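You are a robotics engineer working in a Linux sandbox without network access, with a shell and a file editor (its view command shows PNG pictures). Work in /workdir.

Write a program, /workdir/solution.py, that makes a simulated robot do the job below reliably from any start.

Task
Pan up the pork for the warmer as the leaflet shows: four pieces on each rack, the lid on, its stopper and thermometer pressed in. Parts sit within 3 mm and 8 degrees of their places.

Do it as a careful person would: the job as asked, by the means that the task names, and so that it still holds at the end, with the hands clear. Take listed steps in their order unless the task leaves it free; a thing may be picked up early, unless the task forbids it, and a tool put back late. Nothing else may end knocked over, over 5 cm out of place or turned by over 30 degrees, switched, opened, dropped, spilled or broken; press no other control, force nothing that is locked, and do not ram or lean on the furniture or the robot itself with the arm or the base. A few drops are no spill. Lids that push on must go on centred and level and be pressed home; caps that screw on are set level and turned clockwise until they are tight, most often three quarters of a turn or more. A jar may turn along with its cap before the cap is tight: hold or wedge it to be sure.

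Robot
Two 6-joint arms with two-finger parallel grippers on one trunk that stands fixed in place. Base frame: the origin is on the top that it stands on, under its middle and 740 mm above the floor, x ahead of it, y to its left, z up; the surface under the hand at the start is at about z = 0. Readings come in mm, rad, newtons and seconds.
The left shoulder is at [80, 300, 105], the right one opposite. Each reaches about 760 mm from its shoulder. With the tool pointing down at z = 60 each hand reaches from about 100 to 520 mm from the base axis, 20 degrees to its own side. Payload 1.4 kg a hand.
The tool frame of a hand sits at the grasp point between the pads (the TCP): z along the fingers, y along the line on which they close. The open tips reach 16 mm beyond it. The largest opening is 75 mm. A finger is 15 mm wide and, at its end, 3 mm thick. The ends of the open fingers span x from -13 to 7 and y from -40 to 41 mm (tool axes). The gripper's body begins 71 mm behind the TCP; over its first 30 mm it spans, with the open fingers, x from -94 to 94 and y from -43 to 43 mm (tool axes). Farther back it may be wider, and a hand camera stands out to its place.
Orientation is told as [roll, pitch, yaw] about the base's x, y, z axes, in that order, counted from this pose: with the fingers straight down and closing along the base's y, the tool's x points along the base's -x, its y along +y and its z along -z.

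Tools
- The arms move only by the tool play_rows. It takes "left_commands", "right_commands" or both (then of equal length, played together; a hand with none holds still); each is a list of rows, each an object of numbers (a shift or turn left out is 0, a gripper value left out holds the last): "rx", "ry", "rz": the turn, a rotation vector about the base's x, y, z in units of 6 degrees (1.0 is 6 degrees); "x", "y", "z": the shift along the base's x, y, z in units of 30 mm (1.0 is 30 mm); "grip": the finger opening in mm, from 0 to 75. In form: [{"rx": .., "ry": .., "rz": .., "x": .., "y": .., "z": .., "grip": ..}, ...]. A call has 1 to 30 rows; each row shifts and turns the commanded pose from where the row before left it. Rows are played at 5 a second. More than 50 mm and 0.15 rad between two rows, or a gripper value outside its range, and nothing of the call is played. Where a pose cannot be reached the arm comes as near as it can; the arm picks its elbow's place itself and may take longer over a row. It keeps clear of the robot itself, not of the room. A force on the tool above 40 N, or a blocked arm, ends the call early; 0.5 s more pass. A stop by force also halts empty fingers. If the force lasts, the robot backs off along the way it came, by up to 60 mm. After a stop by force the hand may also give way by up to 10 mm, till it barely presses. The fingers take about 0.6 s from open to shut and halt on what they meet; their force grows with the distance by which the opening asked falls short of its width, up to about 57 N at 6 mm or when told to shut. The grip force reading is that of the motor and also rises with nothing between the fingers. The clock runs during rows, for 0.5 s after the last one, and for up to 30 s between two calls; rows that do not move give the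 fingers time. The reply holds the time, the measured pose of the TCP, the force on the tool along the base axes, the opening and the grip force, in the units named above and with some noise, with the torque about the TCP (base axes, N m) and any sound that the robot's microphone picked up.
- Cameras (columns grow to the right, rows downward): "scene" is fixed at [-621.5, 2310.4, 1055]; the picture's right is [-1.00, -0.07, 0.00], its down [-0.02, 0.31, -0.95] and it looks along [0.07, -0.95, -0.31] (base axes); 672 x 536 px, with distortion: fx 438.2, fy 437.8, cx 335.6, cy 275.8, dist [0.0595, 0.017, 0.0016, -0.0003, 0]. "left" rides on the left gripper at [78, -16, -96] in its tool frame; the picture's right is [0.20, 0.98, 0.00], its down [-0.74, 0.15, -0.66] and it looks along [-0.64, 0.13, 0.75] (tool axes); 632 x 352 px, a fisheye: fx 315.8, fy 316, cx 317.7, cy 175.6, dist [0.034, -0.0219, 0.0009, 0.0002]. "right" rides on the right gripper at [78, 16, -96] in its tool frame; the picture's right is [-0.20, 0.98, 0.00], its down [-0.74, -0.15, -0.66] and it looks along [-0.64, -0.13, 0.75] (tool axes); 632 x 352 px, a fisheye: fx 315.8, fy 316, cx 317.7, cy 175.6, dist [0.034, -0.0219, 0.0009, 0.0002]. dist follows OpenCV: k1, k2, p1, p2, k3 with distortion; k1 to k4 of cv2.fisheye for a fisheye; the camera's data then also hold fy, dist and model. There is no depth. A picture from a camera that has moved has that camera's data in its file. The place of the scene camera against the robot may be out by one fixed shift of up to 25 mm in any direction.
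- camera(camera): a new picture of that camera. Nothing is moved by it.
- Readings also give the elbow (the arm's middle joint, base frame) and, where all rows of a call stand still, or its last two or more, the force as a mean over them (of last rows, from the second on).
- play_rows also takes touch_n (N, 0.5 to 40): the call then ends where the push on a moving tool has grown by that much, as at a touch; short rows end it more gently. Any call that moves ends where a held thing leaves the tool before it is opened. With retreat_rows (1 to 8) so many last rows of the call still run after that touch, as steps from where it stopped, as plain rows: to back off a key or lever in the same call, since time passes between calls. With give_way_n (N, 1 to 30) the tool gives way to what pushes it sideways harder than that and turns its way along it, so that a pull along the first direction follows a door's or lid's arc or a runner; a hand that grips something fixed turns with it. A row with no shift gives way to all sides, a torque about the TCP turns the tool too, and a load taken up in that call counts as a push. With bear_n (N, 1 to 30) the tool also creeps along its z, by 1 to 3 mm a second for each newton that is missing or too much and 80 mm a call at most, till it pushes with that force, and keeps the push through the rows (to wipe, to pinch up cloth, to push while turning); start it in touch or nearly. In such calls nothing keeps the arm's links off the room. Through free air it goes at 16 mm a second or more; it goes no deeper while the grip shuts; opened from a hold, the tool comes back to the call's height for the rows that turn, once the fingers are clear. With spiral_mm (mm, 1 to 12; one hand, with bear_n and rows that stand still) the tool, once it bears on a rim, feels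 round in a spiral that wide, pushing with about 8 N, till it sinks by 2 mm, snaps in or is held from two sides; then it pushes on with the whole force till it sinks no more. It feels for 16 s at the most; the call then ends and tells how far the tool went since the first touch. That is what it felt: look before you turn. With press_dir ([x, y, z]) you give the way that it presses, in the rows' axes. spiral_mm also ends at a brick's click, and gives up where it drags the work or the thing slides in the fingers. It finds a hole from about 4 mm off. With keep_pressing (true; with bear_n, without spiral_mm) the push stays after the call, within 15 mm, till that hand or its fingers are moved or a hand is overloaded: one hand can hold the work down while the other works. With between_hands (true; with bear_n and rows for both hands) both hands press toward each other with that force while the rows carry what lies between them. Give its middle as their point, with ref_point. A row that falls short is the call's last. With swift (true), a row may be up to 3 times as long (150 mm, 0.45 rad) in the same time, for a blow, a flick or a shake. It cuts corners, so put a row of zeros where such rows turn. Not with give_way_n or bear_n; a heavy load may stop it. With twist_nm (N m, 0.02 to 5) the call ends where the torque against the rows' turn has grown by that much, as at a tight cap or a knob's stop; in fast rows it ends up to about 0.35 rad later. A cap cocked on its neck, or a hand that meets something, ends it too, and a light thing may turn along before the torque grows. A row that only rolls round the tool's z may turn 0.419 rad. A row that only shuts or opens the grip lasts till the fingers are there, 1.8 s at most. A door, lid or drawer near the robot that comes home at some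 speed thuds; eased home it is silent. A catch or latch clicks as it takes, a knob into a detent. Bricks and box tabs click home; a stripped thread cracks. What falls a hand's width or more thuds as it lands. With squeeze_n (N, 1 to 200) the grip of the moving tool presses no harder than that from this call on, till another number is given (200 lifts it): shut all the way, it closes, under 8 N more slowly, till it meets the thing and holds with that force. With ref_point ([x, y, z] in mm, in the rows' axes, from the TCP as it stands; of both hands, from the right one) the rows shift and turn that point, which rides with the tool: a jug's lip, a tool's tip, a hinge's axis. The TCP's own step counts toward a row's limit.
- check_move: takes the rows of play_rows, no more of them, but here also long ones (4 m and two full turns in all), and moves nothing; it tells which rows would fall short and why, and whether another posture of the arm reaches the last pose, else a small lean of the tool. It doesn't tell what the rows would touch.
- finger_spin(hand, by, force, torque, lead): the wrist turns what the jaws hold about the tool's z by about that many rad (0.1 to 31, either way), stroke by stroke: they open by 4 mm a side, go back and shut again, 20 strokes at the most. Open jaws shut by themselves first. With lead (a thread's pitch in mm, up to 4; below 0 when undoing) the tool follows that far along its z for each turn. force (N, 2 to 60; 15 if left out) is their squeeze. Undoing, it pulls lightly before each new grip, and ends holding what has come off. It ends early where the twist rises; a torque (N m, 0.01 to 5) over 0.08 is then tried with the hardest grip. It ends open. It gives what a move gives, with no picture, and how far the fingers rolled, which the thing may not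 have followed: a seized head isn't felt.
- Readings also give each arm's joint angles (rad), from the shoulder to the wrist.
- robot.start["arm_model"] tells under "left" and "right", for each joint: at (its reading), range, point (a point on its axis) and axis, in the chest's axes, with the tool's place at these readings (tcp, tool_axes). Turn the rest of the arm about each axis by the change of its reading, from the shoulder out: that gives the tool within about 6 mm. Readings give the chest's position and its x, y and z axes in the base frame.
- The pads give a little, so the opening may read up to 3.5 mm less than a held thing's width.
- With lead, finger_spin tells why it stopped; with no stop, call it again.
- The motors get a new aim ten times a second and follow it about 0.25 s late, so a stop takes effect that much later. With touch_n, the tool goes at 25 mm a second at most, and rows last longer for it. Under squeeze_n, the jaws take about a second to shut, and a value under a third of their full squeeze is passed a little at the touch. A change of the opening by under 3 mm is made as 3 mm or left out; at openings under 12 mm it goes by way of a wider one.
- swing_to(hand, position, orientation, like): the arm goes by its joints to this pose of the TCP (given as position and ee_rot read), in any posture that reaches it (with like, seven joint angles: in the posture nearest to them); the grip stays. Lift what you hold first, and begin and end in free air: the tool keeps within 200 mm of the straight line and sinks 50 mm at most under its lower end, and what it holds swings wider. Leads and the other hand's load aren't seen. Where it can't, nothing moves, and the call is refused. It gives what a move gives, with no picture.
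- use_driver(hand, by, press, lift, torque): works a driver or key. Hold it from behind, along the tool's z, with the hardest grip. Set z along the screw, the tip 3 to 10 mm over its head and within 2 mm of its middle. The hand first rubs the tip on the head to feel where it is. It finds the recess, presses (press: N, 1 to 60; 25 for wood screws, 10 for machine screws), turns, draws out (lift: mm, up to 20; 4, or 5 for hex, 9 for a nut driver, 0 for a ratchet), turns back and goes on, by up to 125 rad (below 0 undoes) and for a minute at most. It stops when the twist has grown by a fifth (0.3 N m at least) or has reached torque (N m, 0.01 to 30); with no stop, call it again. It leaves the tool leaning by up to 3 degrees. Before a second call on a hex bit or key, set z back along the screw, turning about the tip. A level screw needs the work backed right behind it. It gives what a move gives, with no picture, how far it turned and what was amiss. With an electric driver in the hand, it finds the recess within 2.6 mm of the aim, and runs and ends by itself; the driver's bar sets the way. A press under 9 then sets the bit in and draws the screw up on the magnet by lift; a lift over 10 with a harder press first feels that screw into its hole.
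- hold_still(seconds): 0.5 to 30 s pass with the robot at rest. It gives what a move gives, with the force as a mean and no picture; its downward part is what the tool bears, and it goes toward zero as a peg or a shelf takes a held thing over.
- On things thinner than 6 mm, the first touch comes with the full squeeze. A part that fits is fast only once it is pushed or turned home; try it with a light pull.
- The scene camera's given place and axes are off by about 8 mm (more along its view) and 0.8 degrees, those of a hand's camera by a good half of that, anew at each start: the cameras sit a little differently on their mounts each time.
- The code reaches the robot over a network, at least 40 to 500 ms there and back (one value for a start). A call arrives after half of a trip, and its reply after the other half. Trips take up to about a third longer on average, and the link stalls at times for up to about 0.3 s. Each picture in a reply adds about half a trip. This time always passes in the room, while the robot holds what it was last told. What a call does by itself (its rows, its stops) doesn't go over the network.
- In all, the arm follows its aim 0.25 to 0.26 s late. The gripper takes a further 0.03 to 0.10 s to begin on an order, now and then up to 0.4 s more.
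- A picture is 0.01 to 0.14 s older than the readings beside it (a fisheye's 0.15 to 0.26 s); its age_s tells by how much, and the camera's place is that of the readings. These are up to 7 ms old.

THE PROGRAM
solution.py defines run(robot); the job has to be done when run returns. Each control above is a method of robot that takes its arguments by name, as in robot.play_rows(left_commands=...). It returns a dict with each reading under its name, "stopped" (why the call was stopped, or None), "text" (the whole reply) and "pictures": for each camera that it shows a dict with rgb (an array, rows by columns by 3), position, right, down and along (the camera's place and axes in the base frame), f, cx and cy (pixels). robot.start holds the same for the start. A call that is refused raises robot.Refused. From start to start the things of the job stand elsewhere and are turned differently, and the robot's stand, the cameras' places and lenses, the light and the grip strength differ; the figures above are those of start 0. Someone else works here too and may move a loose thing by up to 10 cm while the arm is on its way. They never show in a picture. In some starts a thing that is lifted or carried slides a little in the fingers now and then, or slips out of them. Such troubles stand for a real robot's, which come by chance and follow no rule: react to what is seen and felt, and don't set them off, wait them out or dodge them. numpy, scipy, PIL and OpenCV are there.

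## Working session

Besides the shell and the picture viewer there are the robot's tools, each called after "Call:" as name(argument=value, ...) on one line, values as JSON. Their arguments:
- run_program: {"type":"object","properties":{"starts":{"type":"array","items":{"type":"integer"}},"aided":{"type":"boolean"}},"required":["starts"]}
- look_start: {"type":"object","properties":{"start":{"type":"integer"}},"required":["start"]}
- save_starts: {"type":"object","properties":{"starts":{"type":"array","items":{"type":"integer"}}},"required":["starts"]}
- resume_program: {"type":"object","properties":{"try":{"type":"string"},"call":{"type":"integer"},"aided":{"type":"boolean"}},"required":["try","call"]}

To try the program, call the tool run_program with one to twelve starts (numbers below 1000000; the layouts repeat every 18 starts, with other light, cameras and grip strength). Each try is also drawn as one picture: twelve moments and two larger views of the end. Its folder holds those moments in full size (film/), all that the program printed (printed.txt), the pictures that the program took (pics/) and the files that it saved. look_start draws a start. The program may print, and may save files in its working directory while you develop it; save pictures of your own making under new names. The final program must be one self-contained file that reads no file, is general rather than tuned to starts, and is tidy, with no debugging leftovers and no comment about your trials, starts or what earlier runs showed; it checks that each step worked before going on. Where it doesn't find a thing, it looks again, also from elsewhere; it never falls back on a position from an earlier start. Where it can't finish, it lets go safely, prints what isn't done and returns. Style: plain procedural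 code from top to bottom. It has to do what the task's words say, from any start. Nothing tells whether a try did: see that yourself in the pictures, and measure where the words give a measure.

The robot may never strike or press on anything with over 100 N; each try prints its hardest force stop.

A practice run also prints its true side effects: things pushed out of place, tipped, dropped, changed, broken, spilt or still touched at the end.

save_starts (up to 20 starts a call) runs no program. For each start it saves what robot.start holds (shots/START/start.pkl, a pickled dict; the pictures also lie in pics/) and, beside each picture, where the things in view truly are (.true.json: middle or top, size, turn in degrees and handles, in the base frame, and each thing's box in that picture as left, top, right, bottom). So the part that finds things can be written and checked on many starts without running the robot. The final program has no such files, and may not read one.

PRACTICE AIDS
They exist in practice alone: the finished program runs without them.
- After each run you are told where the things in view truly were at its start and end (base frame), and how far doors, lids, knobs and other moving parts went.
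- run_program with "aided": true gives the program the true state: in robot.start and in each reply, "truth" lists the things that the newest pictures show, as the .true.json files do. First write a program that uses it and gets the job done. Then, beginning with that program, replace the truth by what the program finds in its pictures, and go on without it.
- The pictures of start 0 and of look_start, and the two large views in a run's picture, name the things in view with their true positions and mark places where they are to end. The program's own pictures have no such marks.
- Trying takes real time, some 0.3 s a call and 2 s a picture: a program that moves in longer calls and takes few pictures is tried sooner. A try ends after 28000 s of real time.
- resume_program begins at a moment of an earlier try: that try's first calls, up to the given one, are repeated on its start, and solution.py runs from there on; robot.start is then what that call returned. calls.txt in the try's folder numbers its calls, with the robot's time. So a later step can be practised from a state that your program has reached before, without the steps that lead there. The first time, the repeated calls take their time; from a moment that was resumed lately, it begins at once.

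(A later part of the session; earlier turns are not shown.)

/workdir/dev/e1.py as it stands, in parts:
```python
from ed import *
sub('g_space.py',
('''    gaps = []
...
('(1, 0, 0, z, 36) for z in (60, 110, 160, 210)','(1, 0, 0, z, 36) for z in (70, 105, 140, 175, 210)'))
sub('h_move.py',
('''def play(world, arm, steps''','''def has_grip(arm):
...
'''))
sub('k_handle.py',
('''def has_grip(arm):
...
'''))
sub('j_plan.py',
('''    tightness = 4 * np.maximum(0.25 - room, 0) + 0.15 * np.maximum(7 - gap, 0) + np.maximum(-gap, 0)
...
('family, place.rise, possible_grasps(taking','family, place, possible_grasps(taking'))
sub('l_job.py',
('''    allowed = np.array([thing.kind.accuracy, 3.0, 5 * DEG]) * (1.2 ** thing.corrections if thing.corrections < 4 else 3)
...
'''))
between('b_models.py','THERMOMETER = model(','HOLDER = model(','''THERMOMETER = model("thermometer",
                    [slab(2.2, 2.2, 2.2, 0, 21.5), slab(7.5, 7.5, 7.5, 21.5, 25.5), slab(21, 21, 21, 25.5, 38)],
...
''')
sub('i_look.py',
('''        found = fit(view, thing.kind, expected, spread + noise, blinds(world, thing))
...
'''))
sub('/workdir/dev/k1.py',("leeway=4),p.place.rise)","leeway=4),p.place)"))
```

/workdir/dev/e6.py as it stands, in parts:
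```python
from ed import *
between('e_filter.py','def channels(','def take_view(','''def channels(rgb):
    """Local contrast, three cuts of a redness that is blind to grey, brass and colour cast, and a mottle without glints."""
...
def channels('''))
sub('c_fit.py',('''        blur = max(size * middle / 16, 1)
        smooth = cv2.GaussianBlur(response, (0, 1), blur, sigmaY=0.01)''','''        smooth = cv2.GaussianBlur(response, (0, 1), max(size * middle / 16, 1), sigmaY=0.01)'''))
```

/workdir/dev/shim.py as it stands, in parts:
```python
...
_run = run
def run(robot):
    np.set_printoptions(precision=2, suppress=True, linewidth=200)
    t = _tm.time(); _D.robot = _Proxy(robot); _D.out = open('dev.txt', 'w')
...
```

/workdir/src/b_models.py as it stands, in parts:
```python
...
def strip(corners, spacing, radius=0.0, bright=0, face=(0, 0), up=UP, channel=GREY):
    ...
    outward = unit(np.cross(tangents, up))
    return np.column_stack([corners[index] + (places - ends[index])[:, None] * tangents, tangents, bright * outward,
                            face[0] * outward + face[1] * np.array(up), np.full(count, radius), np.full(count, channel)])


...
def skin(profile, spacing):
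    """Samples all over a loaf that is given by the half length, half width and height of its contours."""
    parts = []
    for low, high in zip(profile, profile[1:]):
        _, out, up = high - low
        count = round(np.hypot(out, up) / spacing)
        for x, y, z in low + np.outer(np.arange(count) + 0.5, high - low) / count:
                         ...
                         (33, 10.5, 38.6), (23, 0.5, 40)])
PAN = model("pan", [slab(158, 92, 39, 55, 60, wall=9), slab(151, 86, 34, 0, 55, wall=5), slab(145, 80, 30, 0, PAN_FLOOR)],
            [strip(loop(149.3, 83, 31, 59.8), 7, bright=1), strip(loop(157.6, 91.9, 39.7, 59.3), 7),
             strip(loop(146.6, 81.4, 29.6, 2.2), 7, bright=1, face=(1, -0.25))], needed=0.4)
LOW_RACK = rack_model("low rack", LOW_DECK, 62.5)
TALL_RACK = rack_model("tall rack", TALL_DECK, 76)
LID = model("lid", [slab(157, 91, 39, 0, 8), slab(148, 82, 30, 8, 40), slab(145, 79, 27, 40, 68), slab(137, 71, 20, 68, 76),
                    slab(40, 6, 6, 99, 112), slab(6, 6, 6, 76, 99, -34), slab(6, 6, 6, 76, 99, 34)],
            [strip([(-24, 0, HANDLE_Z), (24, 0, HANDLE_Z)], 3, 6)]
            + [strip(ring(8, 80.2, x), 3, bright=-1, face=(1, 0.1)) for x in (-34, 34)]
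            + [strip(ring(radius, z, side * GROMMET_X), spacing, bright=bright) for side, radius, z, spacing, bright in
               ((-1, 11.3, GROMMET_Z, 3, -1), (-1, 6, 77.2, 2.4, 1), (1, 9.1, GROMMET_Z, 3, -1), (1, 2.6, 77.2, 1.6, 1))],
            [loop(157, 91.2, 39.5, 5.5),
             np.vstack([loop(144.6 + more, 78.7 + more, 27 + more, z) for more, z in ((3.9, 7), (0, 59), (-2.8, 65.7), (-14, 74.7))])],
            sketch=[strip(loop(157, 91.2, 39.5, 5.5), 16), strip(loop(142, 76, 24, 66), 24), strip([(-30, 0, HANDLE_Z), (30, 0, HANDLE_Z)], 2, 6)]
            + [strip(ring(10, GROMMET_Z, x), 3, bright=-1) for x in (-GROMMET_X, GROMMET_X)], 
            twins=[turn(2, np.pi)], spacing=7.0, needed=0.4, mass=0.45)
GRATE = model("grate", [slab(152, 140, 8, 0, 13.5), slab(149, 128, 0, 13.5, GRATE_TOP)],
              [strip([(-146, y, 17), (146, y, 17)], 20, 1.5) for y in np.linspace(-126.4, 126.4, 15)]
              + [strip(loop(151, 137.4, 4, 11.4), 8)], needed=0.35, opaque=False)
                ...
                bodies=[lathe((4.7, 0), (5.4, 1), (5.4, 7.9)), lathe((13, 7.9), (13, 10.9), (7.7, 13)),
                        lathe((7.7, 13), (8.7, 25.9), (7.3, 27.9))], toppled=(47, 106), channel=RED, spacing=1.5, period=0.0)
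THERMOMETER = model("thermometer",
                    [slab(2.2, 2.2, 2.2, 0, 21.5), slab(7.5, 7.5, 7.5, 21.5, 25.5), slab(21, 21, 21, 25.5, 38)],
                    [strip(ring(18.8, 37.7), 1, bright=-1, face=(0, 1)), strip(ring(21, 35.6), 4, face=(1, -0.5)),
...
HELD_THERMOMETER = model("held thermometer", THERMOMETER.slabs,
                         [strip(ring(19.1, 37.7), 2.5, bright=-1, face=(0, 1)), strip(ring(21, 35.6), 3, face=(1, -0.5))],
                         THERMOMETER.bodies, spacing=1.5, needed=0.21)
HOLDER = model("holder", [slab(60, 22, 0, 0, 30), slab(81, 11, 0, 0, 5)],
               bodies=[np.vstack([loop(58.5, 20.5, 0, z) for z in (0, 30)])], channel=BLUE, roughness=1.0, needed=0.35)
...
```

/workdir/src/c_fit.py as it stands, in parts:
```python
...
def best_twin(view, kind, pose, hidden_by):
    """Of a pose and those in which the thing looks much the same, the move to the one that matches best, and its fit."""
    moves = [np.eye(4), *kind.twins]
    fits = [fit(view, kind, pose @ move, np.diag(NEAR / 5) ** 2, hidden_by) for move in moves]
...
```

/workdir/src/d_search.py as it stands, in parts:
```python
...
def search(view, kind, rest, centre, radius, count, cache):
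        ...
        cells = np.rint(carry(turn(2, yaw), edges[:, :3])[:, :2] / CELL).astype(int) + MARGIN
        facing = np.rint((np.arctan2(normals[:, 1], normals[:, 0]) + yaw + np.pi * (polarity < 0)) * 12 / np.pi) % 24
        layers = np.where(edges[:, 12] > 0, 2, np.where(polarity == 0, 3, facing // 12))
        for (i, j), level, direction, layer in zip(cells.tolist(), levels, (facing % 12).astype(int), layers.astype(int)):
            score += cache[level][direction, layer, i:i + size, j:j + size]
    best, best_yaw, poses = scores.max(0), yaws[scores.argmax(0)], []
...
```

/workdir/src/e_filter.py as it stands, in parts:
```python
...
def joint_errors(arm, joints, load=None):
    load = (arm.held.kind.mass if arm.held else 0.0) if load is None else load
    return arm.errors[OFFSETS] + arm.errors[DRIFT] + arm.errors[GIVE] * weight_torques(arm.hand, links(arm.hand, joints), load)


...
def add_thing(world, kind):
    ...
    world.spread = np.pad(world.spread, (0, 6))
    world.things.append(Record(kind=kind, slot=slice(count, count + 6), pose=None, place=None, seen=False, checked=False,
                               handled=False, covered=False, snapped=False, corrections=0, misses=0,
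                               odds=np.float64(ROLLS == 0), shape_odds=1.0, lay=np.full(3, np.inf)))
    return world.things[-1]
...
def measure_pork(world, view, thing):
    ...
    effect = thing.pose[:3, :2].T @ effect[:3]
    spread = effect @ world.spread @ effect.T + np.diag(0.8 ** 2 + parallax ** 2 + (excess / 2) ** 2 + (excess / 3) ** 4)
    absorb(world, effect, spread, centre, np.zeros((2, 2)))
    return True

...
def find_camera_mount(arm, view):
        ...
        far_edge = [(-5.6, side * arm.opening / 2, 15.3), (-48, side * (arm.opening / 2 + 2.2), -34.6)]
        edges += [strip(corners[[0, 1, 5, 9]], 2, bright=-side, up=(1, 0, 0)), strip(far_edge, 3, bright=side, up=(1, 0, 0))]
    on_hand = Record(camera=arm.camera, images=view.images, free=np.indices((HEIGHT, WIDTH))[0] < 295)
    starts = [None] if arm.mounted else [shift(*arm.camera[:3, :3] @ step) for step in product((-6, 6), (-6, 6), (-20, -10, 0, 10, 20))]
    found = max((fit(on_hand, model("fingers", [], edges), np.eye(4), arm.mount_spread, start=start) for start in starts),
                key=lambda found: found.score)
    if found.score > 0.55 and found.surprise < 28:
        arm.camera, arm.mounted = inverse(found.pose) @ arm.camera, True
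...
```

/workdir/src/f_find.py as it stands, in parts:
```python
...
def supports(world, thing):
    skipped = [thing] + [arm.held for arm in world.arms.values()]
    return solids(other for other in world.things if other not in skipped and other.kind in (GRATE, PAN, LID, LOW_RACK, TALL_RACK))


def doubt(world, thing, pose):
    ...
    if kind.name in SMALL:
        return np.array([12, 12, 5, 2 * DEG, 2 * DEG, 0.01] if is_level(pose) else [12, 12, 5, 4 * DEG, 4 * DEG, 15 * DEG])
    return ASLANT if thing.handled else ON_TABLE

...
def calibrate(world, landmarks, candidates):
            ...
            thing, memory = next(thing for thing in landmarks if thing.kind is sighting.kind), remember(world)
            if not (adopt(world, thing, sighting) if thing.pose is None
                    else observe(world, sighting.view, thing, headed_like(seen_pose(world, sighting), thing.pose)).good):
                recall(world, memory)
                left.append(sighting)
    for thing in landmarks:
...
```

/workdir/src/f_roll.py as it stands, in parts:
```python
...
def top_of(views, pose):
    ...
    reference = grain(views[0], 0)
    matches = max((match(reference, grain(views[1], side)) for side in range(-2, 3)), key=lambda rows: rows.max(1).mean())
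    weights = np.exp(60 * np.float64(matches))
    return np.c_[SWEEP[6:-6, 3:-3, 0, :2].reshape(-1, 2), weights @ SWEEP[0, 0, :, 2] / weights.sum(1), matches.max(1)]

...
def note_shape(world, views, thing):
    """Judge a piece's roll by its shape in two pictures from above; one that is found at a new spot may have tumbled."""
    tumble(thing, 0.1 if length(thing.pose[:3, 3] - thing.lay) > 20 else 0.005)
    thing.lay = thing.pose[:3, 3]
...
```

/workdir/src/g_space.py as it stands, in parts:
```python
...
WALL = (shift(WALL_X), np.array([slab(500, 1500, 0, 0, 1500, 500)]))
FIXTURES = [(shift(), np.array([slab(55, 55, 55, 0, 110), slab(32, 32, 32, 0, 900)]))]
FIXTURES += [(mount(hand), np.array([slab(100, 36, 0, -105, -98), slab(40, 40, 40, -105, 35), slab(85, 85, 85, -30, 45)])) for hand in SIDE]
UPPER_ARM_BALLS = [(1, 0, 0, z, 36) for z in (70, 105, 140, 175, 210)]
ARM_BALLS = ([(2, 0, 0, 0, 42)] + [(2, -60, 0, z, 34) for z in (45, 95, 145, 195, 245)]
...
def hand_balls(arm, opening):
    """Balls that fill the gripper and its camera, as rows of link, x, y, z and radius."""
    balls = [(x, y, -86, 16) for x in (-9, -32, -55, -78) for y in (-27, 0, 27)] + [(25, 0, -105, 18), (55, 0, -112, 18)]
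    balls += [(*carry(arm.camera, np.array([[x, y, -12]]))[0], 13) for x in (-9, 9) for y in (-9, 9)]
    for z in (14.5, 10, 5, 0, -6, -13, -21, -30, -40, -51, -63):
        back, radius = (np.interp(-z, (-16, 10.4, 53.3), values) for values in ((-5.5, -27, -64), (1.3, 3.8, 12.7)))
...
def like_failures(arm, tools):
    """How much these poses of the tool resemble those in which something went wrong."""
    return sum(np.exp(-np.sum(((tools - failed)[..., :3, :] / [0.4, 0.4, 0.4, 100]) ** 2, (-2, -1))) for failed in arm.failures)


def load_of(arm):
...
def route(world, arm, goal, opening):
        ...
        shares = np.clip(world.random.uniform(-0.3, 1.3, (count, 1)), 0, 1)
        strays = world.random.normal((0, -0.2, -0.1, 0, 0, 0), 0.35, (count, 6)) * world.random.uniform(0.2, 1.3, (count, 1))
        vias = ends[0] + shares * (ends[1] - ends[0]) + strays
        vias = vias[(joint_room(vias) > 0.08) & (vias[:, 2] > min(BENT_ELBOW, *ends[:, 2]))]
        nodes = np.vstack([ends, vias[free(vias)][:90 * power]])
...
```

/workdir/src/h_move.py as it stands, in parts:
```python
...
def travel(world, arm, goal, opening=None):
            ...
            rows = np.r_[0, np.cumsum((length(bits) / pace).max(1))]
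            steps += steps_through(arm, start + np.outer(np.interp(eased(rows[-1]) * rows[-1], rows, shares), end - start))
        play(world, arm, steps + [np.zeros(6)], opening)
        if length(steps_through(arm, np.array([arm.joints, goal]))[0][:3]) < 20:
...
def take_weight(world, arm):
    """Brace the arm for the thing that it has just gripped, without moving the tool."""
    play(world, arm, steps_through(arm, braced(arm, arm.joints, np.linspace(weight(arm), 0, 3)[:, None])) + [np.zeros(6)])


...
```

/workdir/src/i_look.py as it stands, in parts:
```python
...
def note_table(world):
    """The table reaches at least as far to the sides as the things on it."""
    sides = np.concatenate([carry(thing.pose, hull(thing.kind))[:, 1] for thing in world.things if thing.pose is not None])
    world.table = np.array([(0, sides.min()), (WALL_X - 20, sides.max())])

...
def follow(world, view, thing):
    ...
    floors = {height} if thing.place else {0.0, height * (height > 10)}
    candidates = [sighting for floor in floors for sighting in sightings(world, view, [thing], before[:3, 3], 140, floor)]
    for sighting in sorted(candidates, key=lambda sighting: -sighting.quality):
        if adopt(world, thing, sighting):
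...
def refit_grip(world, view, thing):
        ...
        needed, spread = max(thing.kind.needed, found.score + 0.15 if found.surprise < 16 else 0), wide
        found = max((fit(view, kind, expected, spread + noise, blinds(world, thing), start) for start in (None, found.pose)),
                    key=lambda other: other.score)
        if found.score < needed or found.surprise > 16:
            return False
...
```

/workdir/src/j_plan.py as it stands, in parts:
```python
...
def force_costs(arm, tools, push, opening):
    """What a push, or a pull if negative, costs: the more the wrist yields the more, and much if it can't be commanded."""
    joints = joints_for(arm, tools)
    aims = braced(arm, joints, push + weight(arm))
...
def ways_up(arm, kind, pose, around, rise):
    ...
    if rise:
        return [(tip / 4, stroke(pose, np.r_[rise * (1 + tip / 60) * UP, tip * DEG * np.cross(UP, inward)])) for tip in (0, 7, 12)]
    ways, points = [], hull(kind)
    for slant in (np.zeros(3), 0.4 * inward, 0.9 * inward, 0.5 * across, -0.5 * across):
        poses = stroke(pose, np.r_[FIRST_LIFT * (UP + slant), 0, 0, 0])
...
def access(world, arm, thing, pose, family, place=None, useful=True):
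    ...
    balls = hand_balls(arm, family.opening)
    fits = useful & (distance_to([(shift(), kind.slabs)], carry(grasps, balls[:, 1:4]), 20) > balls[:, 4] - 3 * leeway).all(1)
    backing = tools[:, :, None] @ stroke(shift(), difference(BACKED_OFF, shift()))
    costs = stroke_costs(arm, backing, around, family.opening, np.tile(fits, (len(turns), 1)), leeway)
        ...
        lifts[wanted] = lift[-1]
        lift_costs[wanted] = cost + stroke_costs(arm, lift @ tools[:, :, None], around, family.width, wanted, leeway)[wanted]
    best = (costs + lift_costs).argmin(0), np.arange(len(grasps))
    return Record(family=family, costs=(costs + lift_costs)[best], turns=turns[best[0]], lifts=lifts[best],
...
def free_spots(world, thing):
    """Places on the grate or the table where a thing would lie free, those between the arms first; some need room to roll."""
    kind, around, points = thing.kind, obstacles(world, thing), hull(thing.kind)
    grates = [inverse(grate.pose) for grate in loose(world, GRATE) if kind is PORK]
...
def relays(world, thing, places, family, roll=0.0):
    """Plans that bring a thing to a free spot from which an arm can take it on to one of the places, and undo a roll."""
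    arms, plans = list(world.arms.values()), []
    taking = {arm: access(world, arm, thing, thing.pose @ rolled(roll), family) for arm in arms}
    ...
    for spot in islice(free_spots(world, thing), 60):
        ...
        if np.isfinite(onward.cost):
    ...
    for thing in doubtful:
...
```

```bash
cd /workdir; cat dev/ed.py; cp -r src /tmp/src_024b; cat > /tmp/tidy.py <<'EOF'
import sys
sys.path.insert(0, '/workdir/dev')
from ed import *
sub('b_models.py',
('''    return np.column_stack([corners[index] + (places - ends[index])[:, None] * tangents, tangents, bright * outward,
                            face[0] * outward + face[1] * np.array(up), np.full(count, radius), np.full(count, channel)])
''','''    points = corners[index] + (places - ends[index])[:, None] * tangents
    return np.column_stack([points, tangents, bright * outward, face[0] * outward + face[1] * np.array(up),
                            np.full(count, radius), np.full(count, channel)])
'''),
('''PAN = model("pan", [slab(158, 92, 39, 55, 60, wall=9), slab(151, 86, 34, 0, 55, wall=5), slab(145, 80, 30, 0, PAN_FLOOR)],
''','''PAN = model("pan",
            [slab(158, 92, 39, 55, 60, wall=9), slab(151, 86, 34, 0, 55, wall=5), slab(145, 80, 30, 0, PAN_FLOOR)],
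'''),
('''LID = model("lid", [slab(157, 91, 39, 0, 8), slab(148, 82, 30, 8, 40), slab(145, 79, 27, 40, 68), slab(137, 71, 20, 68, 76),
                    slab(40, 6, 6, 99, 112), slab(6, 6, 6, 76, 99, -34), slab(6, 6, 6, 76, 99, 34)],
''','''LID = model("lid",
            [slab(157, 91, 39, 0, 8), slab(148, 82, 30, 8, 40), slab(145, 79, 27, 40, 68), slab(137, 71, 20, 68, 76),
             slab(40, 6, 6, 99, 112), slab(6, 6, 6, 76, 99, -34), slab(6, 6, 6, 76, 99, 34)],
'''),
('''               ((-1, 11.3, GROMMET_Z, 3, -1), (-1, 6, 77.2, 2.4, 1), (1, 9.1, GROMMET_Z, 3, -1), (1, 2.6, 77.2, 1.6, 1))],
''','''               ((-1, 11.3, GROMMET_Z, 3, -1), (-1, 6, 77.2, 2.4, 1),
                (1, 9.1, GROMMET_Z, 3, -1), (1, 2.6, 77.2, 1.6, 1))],
'''),
('''             np.vstack([loop(144.6 + more, 78.7 + more, 27 + more, z) for more, z in ((3.9, 7), (0, 59), (-2.8, 65.7), (-14, 74.7))])],
            sketch=[strip(loop(157, 91.2, 39.5, 5.5), 16), strip(loop(142, 76, 24, 66), 24), strip([(-30, 0, HANDLE_Z), (30, 0, HANDLE_Z)], 2, 6)]
            + [strip(ring(10, GROMMET_Z, x), 3, bright=-1) for x in (-GROMMET_X, GROMMET_X)], 
''','''             np.vstack([loop(144.6 + more, 78.7 + more, 27 + more, z)
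                        for more, z in ((3.9, 7), (0, 59), (-2.8, 65.7), (-14, 74.7))])],
            sketch=[strip(loop(157, 91.2, 39.5, 5.5), 16), strip(loop(142, 76, 24, 66), 24),
                    strip([(-30, 0, HANDLE_Z), (30, 0, HANDLE_Z)], 2, 6)]
            + [strip(ring(10, GROMMET_Z, x), 3, bright=-1) for x in (-GROMMET_X, GROMMET_X)],
'''),
('''                        lathe((7.7, 13), (8.7, 25.9), (7.3, 27.9))], toppled=(47, 106), channel=RED, spacing=1.5, period=0.0)
''','''                        lathe((7.7, 13), (8.7, 25.9), (7.3, 27.9))],
                toppled=(47, 106), channel=RED, spacing=1.5, period=0.0)
'''),
('''                         [strip(ring(19.1, 37.7), 2.5, bright=-1, face=(0, 1)), strip(ring(21, 35.6), 3, face=(1, -0.5))],
''','''                         [strip(ring(19.1, 37.7), 2.5, bright=-1, face=(0, 1)),
                          strip(ring(21, 35.6), 3, face=(1, -0.5))],
'''))
sub('c_fit.py',
('''    parts = []
    for flat, depths in rims:
        part = strip(flat @ plane.T, kind.spacing, bright=0 if kind.channel == GREY else -1, up=ahead, channel=kind.channel)
''','''    parts, bright = [], 0 if kind.channel == GREY else -1
    for flat, depths in rims:
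        part = strip(flat @ plane.T, kind.spacing, bright=bright, up=ahead, channel=kind.channel)
'''),
('''    """Of a pose and those in which the thing looks much the same, the move to the one that matches best, and its fit."""
''','''    """Of a pose and those in which the thing looks much the same, the move to the best match, and its fit."""
'''))
sub('d_search.py',
('''        facing = np.rint((np.arctan2(normals[:, 1], normals[:, 0]) + yaw + np.pi * (polarity < 0)) * 12 / np.pi) % 24
        layers = np.where(edges[:, 12] > 0, 2, np.where(polarity == 0, 3, facing // 12))
        for (i, j), level, direction, layer in zip(cells.tolist(), levels, (facing % 12).astype(int), layers.astype(int)):
''','''        angles = np.arctan2(normals[:, 1], normals[:, 0]) + yaw + np.pi * (polarity < 0)
        sectors = np.rint(angles * 12 / np.pi).astype(int) % 24
        layers = np.where(edges[:, 12] > 0, 2, np.where(polarity == 0, 3, sectors // 12))
        for (i, j), level, direction, layer in zip(cells.tolist(), levels, sectors % 12, layers):
'''))
sub('e_filter.py',
('''    return arm.errors[OFFSETS] + arm.errors[DRIFT] + arm.errors[GIVE] * weight_torques(arm.hand, links(arm.hand, joints), load)
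''','''    torques = weight_torques(arm.hand, links(arm.hand, joints), load)
    return arm.errors[OFFSETS] + arm.errors[DRIFT] + arm.errors[GIVE] * torques
'''),
('''    world.things.append(Record(kind=kind, slot=slice(count, count + 6), pose=None, place=None, seen=False, checked=False,
                               handled=False, covered=False, snapped=False, corrections=0, misses=0,
''','''    world.things.append(Record(kind=kind, slot=slice(count, count + 6), pose=None, place=None, seen=False,
                               checked=False, handled=False, covered=False, snapped=False, corrections=0, misses=0,
'''),
('''    spread = effect @ world.spread @ effect.T + np.diag(0.8 ** 2 + parallax ** 2 + (excess / 2) ** 2 + (excess / 3) ** 4)
    absorb(world, effect, spread, centre, np.zeros((2, 2)))
''','''    noise = np.diag(0.8 ** 2 + parallax ** 2 + (excess / 2) ** 2 + (excess / 3) ** 4)
    absorb(world, effect, effect @ world.spread @ effect.T + noise, centre, np.zeros((2, 2)))
'''),
('''        edges += [strip(corners[[0, 1, 5, 9]], 2, bright=-side, up=(1, 0, 0)), strip(far_edge, 3, bright=side, up=(1, 0, 0))]
''','''        edges += [strip(corners[[0, 1, 5, 9]], 2, bright=-side, up=(1, 0, 0)),
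                  strip(far_edge, 3, bright=side, up=(1, 0, 0))]
'''),
('''    starts = [None] if arm.mounted else [shift(*arm.camera[:3, :3] @ step) for step in product((-6, 6), (-6, 6), (-20, -10, 0, 10, 20))]
    found = max((fit(on_hand, model("fingers", [], edges), np.eye(4), arm.mount_spread, start=start) for start in starts),
                key=lambda found: found.score)
''','''    fingers, steps = model("fingers", [], edges), product((-6, 6), (-6, 6), (-20, -10, 0, 10, 20))
    starts = [None] if arm.mounted else [shift(*arm.camera[:3, :3] @ step) for step in steps]
    found = max((fit(on_hand, fingers, np.eye(4), arm.mount_spread, start=start) for start in starts),
                key=lambda found: found.score)
'''))
sub('f_find.py',
('''    return solids(other for other in world.things if other not in skipped and other.kind in (GRATE, PAN, LID, LOW_RACK, TALL_RACK))
''','''    return solids(other for other in world.things
                  if other not in skipped and other.kind in (GRATE, PAN, LID, LOW_RACK, TALL_RACK))
'''),
('''        return np.array([12, 12, 5, 2 * DEG, 2 * DEG, 0.01] if is_level(pose) else [12, 12, 5, 4 * DEG, 4 * DEG, 15 * DEG])
''','''        return np.r_[12, 12, 5, (2 * DEG, 2 * DEG, 0.01) if is_level(pose) else (4 * DEG, 4 * DEG, 15 * DEG)]
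'''),
('''            if not (adopt(world, thing, sighting) if thing.pose is None
                    else observe(world, sighting.view, thing, headed_like(seen_pose(world, sighting), thing.pose)).good):
                recall(world, memory)
''','''            if thing.pose is None:
                agrees = adopt(world, thing, sighting)
            else:
                agrees = observe(world, sighting.view, thing, headed_like(seen_pose(world, sighting), thing.pose)).good
            if not agrees:
                recall(world, memory)
'''))
sub('f_roll.py',
('''    matches = max((match(reference, grain(views[1], side)) for side in range(-2, 3)), key=lambda rows: rows.max(1).mean())
''','''    matches = max((match(reference, grain(views[1], side)) for side in range(-2, 3)),
                  key=lambda rows: rows.max(1).mean())
'''),
('''    """Judge a piece's roll by its shape in two pictures from above; one that is found at a new spot may have tumbled."""
''','''    """Judge a piece's roll by its shape in two pictures from above; one found at a new spot may have tumbled."""
'''))
sub('g_space.py',
('''FIXTURES += [(mount(hand), np.array([slab(100, 36, 0, -105, -98), slab(40, 40, 40, -105, 35), slab(85, 85, 85, -30, 45)])) for hand in SIDE]
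''','''SHOULDER = np.array([slab(100, 36, 0, -105, -98), slab(40, 40, 40, -105, 35), slab(85, 85, 85, -30, 45)])
FIXTURES = [(shift(), TRUNK)] + [(mount(hand), SHOULDER) for hand in SIDE]
'''),
('''FIXTURES = [(shift(), np.array([slab(55, 55, 55, 0, 110), slab(32, 32, 32, 0, 900)]))]
''','''TRUNK = np.array([slab(55, 55, 55, 0, 110), slab(32, 32, 32, 0, 900)])
'''),
('''    balls = [(x, y, -86, 16) for x in (-9, -32, -55, -78) for y in (-27, 0, 27)] + [(25, 0, -105, 18), (55, 0, -112, 18)]
''','''    balls = [(x, y, -86, 16) for x in (-9, -32, -55, -78) for y in (-27, 0, 27)]
    balls += [(25, 0, -105, 18), (55, 0, -112, 18)]
'''),
('''    return sum(np.exp(-np.sum(((tools - failed)[..., :3, :] / [0.4, 0.4, 0.4, 100]) ** 2, (-2, -1))) for failed in arm.failures)
''','''    return sum(np.exp(-np.sum(((tools - failed)[..., :3, :] / [0.4, 0.4, 0.4, 100]) ** 2, (-2, -1)))
               for failed in arm.failures)
'''),
('''        strays = world.random.normal((0, -0.2, -0.1, 0, 0, 0), 0.35, (count, 6)) * world.random.uniform(0.2, 1.3, (count, 1))
        vias = ends[0] + shares * (ends[1] - ends[0]) + strays
''','''        strays = world.random.normal((0, -0.2, -0.1, 0, 0, 0), 0.35, (count, 6))
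        vias = ends[0] + shares * (ends[1] - ends[0]) + strays * world.random.uniform(0.2, 1.3, (count, 1))
'''))
sub('h_move.py',
('''            steps += steps_through(arm, start + np.outer(np.interp(eased(rows[-1]) * rows[-1], rows, shares), end - start))
''','''            shares = np.interp(eased(rows[-1]) * rows[-1], rows, shares)
            steps += steps_through(arm, start + np.outer(shares, end - start))
'''),
('''    play(world, arm, steps_through(arm, braced(arm, arm.joints, np.linspace(weight(arm), 0, 3)[:, None])) + [np.zeros(6)])
''','''    postures = braced(arm, arm.joints, np.linspace(weight(arm), 0, 3)[:, None])
    play(world, arm, steps_through(arm, postures) + [np.zeros(6)])
'''))
sub('i_look.py',
('''    sides = np.concatenate([carry(thing.pose, hull(thing.kind))[:, 1] for thing in world.things if thing.pose is not None])
''','''    sides = np.vstack([carry(thing.pose, hull(thing.kind)) for thing in world.things if thing.pose is not None])[:, 1]
'''),
('''    candidates = [sighting for floor in floors for sighting in sightings(world, view, [thing], before[:3, 3], 140, floor)]
''','''    candidates = chain.from_iterable(sightings(world, view, [thing], before[:3, 3], 140, floor) for floor in floors)
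'''),
('''        found = max((fit(view, kind, expected, spread + noise, blinds(world, thing), start) for start in (None, found.pose)),
                    key=lambda other: other.score)
''','''        fits = [fit(view, kind, expected, spread + noise, blinds(world, thing), start) for start in (None, found.pose)]
        found = max(fits, key=lambda other: other.score)
'''))
sub('j_plan.py',
('''    """What a push, or a pull if negative, costs: the more the wrist yields the more, and much if it can't be commanded."""
''','''    """The cost of a push, or of a pull if negative: it grows as the wrist yields, and is high if the robot refuses."""
'''),
('''        return [(tip / 4, stroke(pose, np.r_[rise * (1 + tip / 60) * UP, tip * DEG * np.cross(UP, inward)])) for tip in (0, 7, 12)]
''','''        return [(tip / 4, stroke(pose, np.r_[rise * (1 + tip / 60) * UP, tip * DEG * np.cross(UP, inward)]))
                for tip in (0, 7, 12)]
'''),
('''    fits = useful & (distance_to([(shift(), kind.slabs)], carry(grasps, balls[:, 1:4]), 20) > balls[:, 4] - 3 * leeway).all(1)
''','''    gaps = distance_to([(shift(), kind.slabs)], carry(grasps, balls[:, 1:4]), 20) - balls[:, 4]
    fits = useful & (gaps > -3 * leeway).all(1)
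'''),
('''        lift_costs[wanted] = cost + stroke_costs(arm, lift @ tools[:, :, None], around, family.width, wanted, leeway)[wanted]
''','''        lifted = lift @ tools[:, :, None]
        lift_costs[wanted] = cost + stroke_costs(arm, lifted, around, family.width, wanted, leeway)[wanted]
'''),
('''    """Places on the grate or the table where a thing would lie free, those between the arms first; some need room to roll."""
''','''    """Places on the grate or the table where a thing would lie free, and could roll, those between the arms first."""
'''),
('''    """Plans that bring a thing to a free spot from which an arm can take it on to one of the places, and undo a roll."""
''','''    """Plans that undo a thing's roll and bring it to a free spot from which an arm can take it on to a place."""
'''),
('''        there = {arm: access(world, arm, thing, spot.offset, later, useful=possible_grasps(giving[arm])) for arm in arms}
        onward = cheapest(transfer(arm, thing, place, there[arm], way) for arm in arms for place, way in zip(places, giving[arm]))
        if np.isfinite(onward.cost):
            there = {arm: access(world, arm, thing, spot.offset, family, spot, possible_grasps([taking[arm]])) for arm in arms}
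''','''        there = {arm: access(world, arm, thing, spot.offset, later, None, possible_grasps(giving[arm])) for arm in arms}
        onward = cheapest(transfer(arm, thing, place, there[arm], way)
                          for arm in arms for place, way in zip(places, giving[arm]))
        if np.isfinite(onward.cost):
            there = {arm: access(world, arm, thing, spot.offset, family, spot, possible_grasps([taking[arm]]))
                     for arm in arms}
'''),
('''    for choice in filter(None, ([thing for thing in upright if thing.checked], [thing for thing in upright if not thing.checked])):
        yield choose_transfer(world, choice, places)
''','''    checked = [thing for thing in upright if thing.checked]
    for choice in filter(None, (checked, [thing for thing in upright if thing not in checked])):
        yield choose_transfer(world, choice, places)
'''))
sub('k_handle.py',
('''    thing.grip = thing.first_grip = nudge(np.eye(4), miss * [1, 0, 1, 0, 1, 0]) @ inverse(plan.grasp) @ rolled(plan.roll)
''','''    in_the_fingers = nudge(np.eye(4), miss * [1, 0, 1, 0, 1, 0])
    thing.grip = thing.first_grip = in_the_fingers @ inverse(plan.grasp) @ rolled(plan.roll)
'''),
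('''    gaps = distance_to(supports(world, thing), carry(level, hull(thing.kind))[:, None] + np.outer(heights, UP), 1).min(0)
''','''    points = carry(level, hull(thing.kind))[:, None] + np.outer(heights, UP)
    gaps = distance_to(supports(world, thing), points, 1).min(0)
'''))
sub('l_job.py',
('''    done = [thing.place for thing in world.things if thing.place and (
        thing.covered or (thing.kind is not LID and riders(world, thing)) or (thing.checked and not is_off(world, thing)))]
''','''    done = [thing.place for thing in riders(world, world.pan) if thing.covered
            or (thing.kind is not LID and riders(world, thing)) or (thing.checked and not is_off(world, thing))]
'''),
('''        print(f"{thing.kind.name} on the {thing.place.parent.kind.name}: off by {sideways:.1f} mm and {angle / DEG:.0f} degrees")
''','''        print(f"{describe(thing.place)}: off by {sideways:.1f} mm and {angle / DEG:.0f} degrees")
'''),
('''        print(f"not done: {places[0].kind.name} on the {places[0].parent.kind.name}")
''','''        print("not done:", describe(places[0]))
'''),
('''def run(robot):
''','''def describe(place):
    return f"{place.kind.name} on the {place.parent.kind.name}"


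def run(robot):
'''))
EOF
python3 /tmp/tidy.py; awk 'length>120 {print FILENAME": "FNR": "length}' src/*.py; grep -n ' $' src/*.py; grep -n "found.edges\|\.edges\b" src/*.py | head -20; cat dev/shim.py
```

```text
def sub(f,*pairs):
    f=f if '/' in f else '/workdir/src/'+f
    s=open(f).read()
    for a,b in pairs:
        assert s.count(a)==1,(f,a,s.count(a))
        s=s.replace(a,b)
    open(f,'w').write(s)
def between(f,a,b,new):
    f=f if '/' in f else '/workdir/src/'+f
    s=open(f).read();i=s.index(a);j=s.index(b,i) if b else len(s)
    open(f,'w').write(s[:i]+new+s[j:])
src/c_fit.py:13:    return carry_edges(pose, np.vstack([kind.edges] + outline(kind, (inverse(pose) @ camera)[:3, 3])))
src/d_search.py:42:        edges[len(kind.edges):, 2] = edges[len(kind.edges):, 2].mean()


# ---- development shim
import pickle as _pk, time as _tm, io as _io, os as _os, traceback as _tb
_RESUME = None
_MODE = None
_CAP = 1500
_KINDS = {k.name: k for k in WANTED}
_NAME = {'pan': 'small roaster pan', 'low rack': 'low pan rack', 'tall rack': 'tall pan rack', 'lid': 'domed pan lid', 'grate': 'cooling grate', 'pork': 'pork piece', 'stopper': 'vent stopper', 'thermometer': 'pan thermometer', 'leaflet': 'leaflet'}
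class _P(_pk.Pickler):
    def persistent_id(s, o):
        if o is Record: return 'Record'
        if isinstance(o, _Proxy): return 'robot'
        if isinstance(o, Record) and hasattr(o, 'slabs'): return o.name
def _dumps(w):
    b = _io.BytesIO(); _P(b).dump(w); return b.getvalue()
def _loads(b, robot=None):
    u = _pk.Unpickler(_io.BytesIO(b)); u.persistent_load = lambda k: Record if k == 'Record' else robot if k == 'robot' else _KINDS[k]; return u.load()
_D = Record(world=None, robot=None, out=None, clock=0)
def _say(*a):
    if _D.out: print(f'[{_D.robot.n} {_D.clock:.0f}s]', *a, file=_D.out, flush=True)
class _Proxy:
    def __init__(s, robot):
        s._r = robot; s.start = robot.start; s.Refused = robot.Refused; s.n = 0; s.truth = []; s.all = []
        s.f = open('log.pkl', 'wb'); s._put('start', {}, robot.start)
    def _put(s, name, args, r):
        d = {k: v for k, v in r.items() if k != 'pictures'}
        d['pictures'] = {h: {k: v for k, v in p.items() if k != 'rgb'} for h, p in r.get('pictures', {}).items()}
        if name == 'camera' and _D.world is not None and hasattr(_D.world, 'table'): d['world'] = _dumps(_D.world)
        if name == 'camera': s.truth = r.get('truth', []); s.all = s.truth + s.all
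        _D.clock = r.get('clock', _D.clock); s.last = d
        _pk.dump((s.n, name, args, d), s.f); s.f.flush()
    def __getattr__(s, name):
        def call(**k):
            s.n += 1
            if _D.clock > _CAP: _say('CAP'); _print('dev cap'); raise SystemExit
            try: r = getattr(s._r, name)(**k)
            except s.Refused as e:
                _say('REFUSED', name, e); raise
            s._put(name, k, r)
            if r.get('stopped') or 'out of reach' in r.get('text', '') or 'heard' in r.get('text', ''): _say('  TEXT', r.get('stopped'), '|', [l for l in r['text'].split('\n') if not l.startswith(('left_', 'right_', 'chest', 'clock', 'left joints', 'right joints', 'stopped'))], [r[h + '_wrist_force'] for h in SIDE if h + '_commands' in k])
            return r
        return call
def _true(w, t, pool=None):
    c = middle(t.kind, w.gauge @ t.pose)
    us = [u for u in (pool or _D.robot.truth) if u['name'] == _NAME.get(t.kind.name)]
    return min(us, key=lambda u: length(c - u['centre'])) if us else None
def _err(w, t, pool=None):
    u = _true(w, t, pool)
    if u is None: return 'no truth'
    p = w.gauge @ t.pose; e = middle(t.kind, p) - u['centre']; dy = ((heading(p) / DEG - u['yaw'] + 90) % 180 - 90) * (t.kind.period > 0)
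    return f"err {(turn(2, -heading(p))[:3, :3] @ e).round(1)} yaw {dy:.1f} tilt {np.arccos(min(p[2, 2], 1)) / DEG:.0f}/{u['tilt']}"
def _true_misfit(w, t):
    u, v = _true(w, t), _true(w, t.place.parent, _D.robot.all)
    if u is None or v is None: return ''
    y = heading(w.gauge @ t.place.parent.pose); y += ((v['yaw'] * DEG - y + np.pi / 2) % np.pi - np.pi / 2) * (abs((v['yaw'] * DEG - y + np.pi / 2) % np.pi - np.pi / 2) > .7 * DEG)
    rel = turn(2, -y)[:3, :3] @ (np.array(u['centre']) - v['centre'])
    return f"TRUE off {(rel[:2] - t.place.offset[:2, 3]).round(1)} z {u['foot_top_z']} yaw {(u['yaw'] - (y + heading(t.place.offset)) / DEG + 90) % 180 - 90:.0f} tilt {u['tilt']}"
def _wrap(name):
    def deco(f):
        g = globals()[name]; globals()[name] = lambda *a, **k: f(g, *a, **k)
    return deco
@_wrap('new_world')
def _(g, robot):
    _D.world = g(robot); _D.world.gauge = np.eye(4)
    if _RESUME:
        f = open(_RESUME[0] + '/log.pkl', 'rb')
        while True:
            n, name, a, d = _pk.load(f)
            if n > _RESUME[1]: break
            if 'world' in d: b = d['world']
            if n == _RESUME[1]: break
        _D.world = _loads(b, robot)
        _D.world.clock = 0
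        for t in _D.world.things: vars(t).setdefault('handled', False); vars(t).setdefault('misses', 0); vars(t).setdefault('shape_odds', 1.0)
        _D.world.pan = _D.world.things[0]
        if 'left_position' in robot.start: note(_D.world, robot.start)
    return _D.world
@_wrap('steps_of_the_leaflet')
def _(g, w):
    if hasattr(w, 'steps'): return w.steps
    return g(w)[4:] if _MODE in ('lid', 'drop') else g(w)
@_wrap('survey')
def _(g, w):
    if _RESUME: return
    g(w); A, B = [], []
    for t in w.things:
        if t.pose is not None and t.kind in (PAN, GRATE, LOW_RACK, TALL_RACK, LID) and _true(w, t, _D.robot.all): A.append(t.pose[:2, 3]); B.append(_true(w, t, _D.robot.all)['centre'][:2])
    if len(A) > 2:
        A = np.array(A); B = np.array(B); a = A - A.mean(0); b = B - B.mean(0)
        w.gauge = shift(*B.mean(0)) @ turn(2, np.arctan2((a[:, 0] * b[:, 1] - a[:, 1] * b[:, 0]).sum(), (a * b).sum())) @ shift(*-A.mean(0))
    _say('SURVEY cpu %.0f' % _tm.process_time(), [t.kind.name for t in missing(w)])
    for t in w.things:
        if t.pose is not None: _say('   ', t.kind.name, t.pose[:3, 3].round(), round(heading(t.pose) / DEG), _err(w, t, _D.robot.all))
@_wrap('attempt')
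def _(g, w, p):
    T = p.thing.pose @ p.grasp; u = _true(w, p.thing, _D.robot.all)
    _say('PLAN', p.arm.hand, p.thing.kind.name, w.things.index(p.thing), p.thing.pose[:3, 3].round(), '->', pose_of(p.place)[:3, 3].round(), ('TIP%+d' % (p.roll / DEG) if p.roll else '' if p.place.parent else 'RELAY'), 'cost %.1f lean %.0f tilt %.0f' % (p.cost, np.arccos(-T[2, 2]) / DEG, np.arcsin(T[2, 1]) / DEG), 'true', u and u['tilt'], 'cpu %.0f' % _tm.process_time())
    return g(w, p)
@_wrap('clearing')
def _(g, w, t):
    r = g(w, t); _say('CLEARING', t.kind.name, len(r)); return r
@_wrap('note_pinch')
def _(g, arm, t):
    b = roll_odds(t); g(arm, t); _say('  PINCH', arm.opening, (100 * b).round().astype(int), (100 * roll_odds(t)).round().astype(int))
_fits = []
@_wrap('examine')
def _(g, w, v, t, *a):
    f = g(w, v, t, *a); _fits.append((t, f)); return f
@_wrap('refit_grip')
def _(g, w, v, t):
    before = t.grip; r = g(w, v, t); d = difference(t.grip, before); _say('  held', r, d[:3].round(1), (d[3:] / DEG).round(1), _err(w, t)); return r
@_wrap('track_grip')
def _(g, v, t):
    r = g(v, t); d = difference(t.grip @ inverse(t.first_grip), np.eye(4)); _say('  track', r, d[[0, 2]].round(1), round(d[4] / DEG), _err(_D.world, t)); return r
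@_wrap('note_mottle')
def _(g, w, arm, t):
    r = g(w, arm, t); _say('  mottle', r, len(t.marks), _err(w, t)); return r
@_wrap('press')
def _(g, w, arm, *a):
    t = arm.held; p = t.pose; n = _D.robot.n; r = g(w, arm, *a); _say('PRESS', r, 'calls', _D.robot.n - n, 'from z %.1f' % p[2, 3], 'moved', (t.pose - p)[:3, 3].round(1)); return r
@_wrap('follow')
def _(g, w, v, t):
    b = t.pose; r = g(w, v, t); _say('  FOLLOW', t.kind.name, w.things.index(t), r, (t.pose - b)[:3, 3].round(1), _err(w, t)); return r
@_wrap('look')
def _(g, w, arm, wanted=None):
    _fits.clear(); v = g(w, arm, wanted)
    _say('  look', ' '.join(f"{t.kind.name[:3]}{'' if f.good else '!'}:{f.share:.1f}/{f.score:.2f}/{f.surprise:.0f}" for t, f in _fits if f.share > .15), '|', wanted and f'{wanted.kind.name} {wanted.seen} {_err(w, wanted)}')
    return v
@_wrap('settle')
def _(g, w, arm, tool, *a):
    e0 = difference(tool_pose(arm), tool); n = _D.robot.n; r = g(w, arm, tool, *a); e = difference(tool_pose(arm), tool)
    _say('  settle', _D.robot.n - n, '' if r else 'BLOCKED', e0[:3].round(1), e[:3].round(1), '%.1f deg' % (length(e[3:]) / DEG), _D.robot.last.get(arm.hand + '_wrist_force')); return r
@_wrap('grip')
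def _(g, w, arm, *a):
    g(w, arm, *a); _say('  grip', a, arm.opening, _D.robot.last[arm.hand + '_grip_force'])
@_wrap('release')
def _(g, w, arm, *a):
    t = arm.held; g(w, arm, *a)
    if t.place: _say('PLACED', t.kind.name, (misfit(t) / [1, 1, DEG]).round(1), _true_misfit(w, t))
@_wrap('inspect')
def _(g, w, t):
    b = _err(w, t, _D.robot.all[:0]); g(w, t)
    if t.pose is not None: _say('INSPECT', t.kind.name, w.things.index(t), b, '=>', _err(w, t), *(((misfit(t) / [1, 1, DEG]).round(1), _true_misfit(w, t)) if t.place else ()))
@_wrap('measure_pork')
def _(g, w, v, t):
    r = g(w, v, t); _say('  MEASURE', (inverse(t.pose) @ v.camera)[:3, 3].round(), (100 * roll_odds(t)).round().astype(int)); return r
@_wrap('note_shape')
def _(g, w, vs, t):
    g(w, vs, t); u = _true(w, t); _say('  SHAPE', w.things.index(t), (100 * roll_odds(t)).round().astype(int), 'true', u and u['tilt'])
@_wrap('find_hole')
def _(g, w, arm, place):
    t = arm.held; n = _D.robot.n; g(w, arm, place); _say('HOLE', t.kind.name, 'calls', _D.robot.n - n, 'h %.1f' % (t.pose[2, 3] - pose_of(place)[2, 3]))
@_wrap('choose_rest')
def _(g, w, views, t):
    r = g(w, views, t); _say('  REST', t.kind.name, _err(w, t)); return r
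@_wrap('choose_lid_heading')
def _(g, w, seat):
    g(w, seat); _say('HEADING', round(heading(seat.offset) / DEG), 'cpu %.0f' % _tm.process_time())
@_wrap('set_down')
def _(g, w, plan, close_by):
    t = plan.thing
    if _MODE == 'drop' and t.kind.press and not hasattr(t, '_dropped'):
        t._dropped = True; arm = plan.arm
        travel(w, arm, joints_for(arm, shift(*w.random.uniform(-50, 50, 2), 20) @ tool_pose(arm)))
        _say('DROP', t.kind.name); grip(w, arm, plan.family.width + 10); grip(w, arm, 0)
    return g(w, plan, close_by)
@_wrap('recover')
def _(g, *a):
    _say('RECOVER', _tb.format_exc().strip().split('\n')[-1]); return g(*a)
@_wrap('best_twin')
def _(g, v, k, p, h):
    r = g(v, k, p, h)
    if _D.world and hasattr(_D.world, 'table') and not np.allclose(r[0], np.eye(4)): _say('  TWIN', k.name, r[0][:2, 3], round(r[1].score, 2))
    return r
_print = print
def print(*a, **k):
    if not k: _say('PRINT', *a)
    if k or a[0].startswith('not done'): _print(*a, **k)
_run = run
def run(robot):
    np.set_printoptions(precision=2, suppress=True, linewidth=200)
    t = _tm.time(); _D.robot = _Proxy(robot); _D.out = open('dev.txt', 'w')
    try: _run(_D.robot)
    except SystemExit: pass
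    except BaseException: _say(_tb.format_exc()); raise
    _say('END real %.0f s, cpu %.0f s' % (_tm.time() - t, _tm.process_time()))
```

```bash
cd /workdir; CAP=2300 dev/mk.sh; cp -r src /tmp/src_025; ls runs | tail -3; df -h /workdir | tail -1
```

```text
024_start79
024_start81
024_start82
/dev/vda        252G   11G   71G  14% /
```

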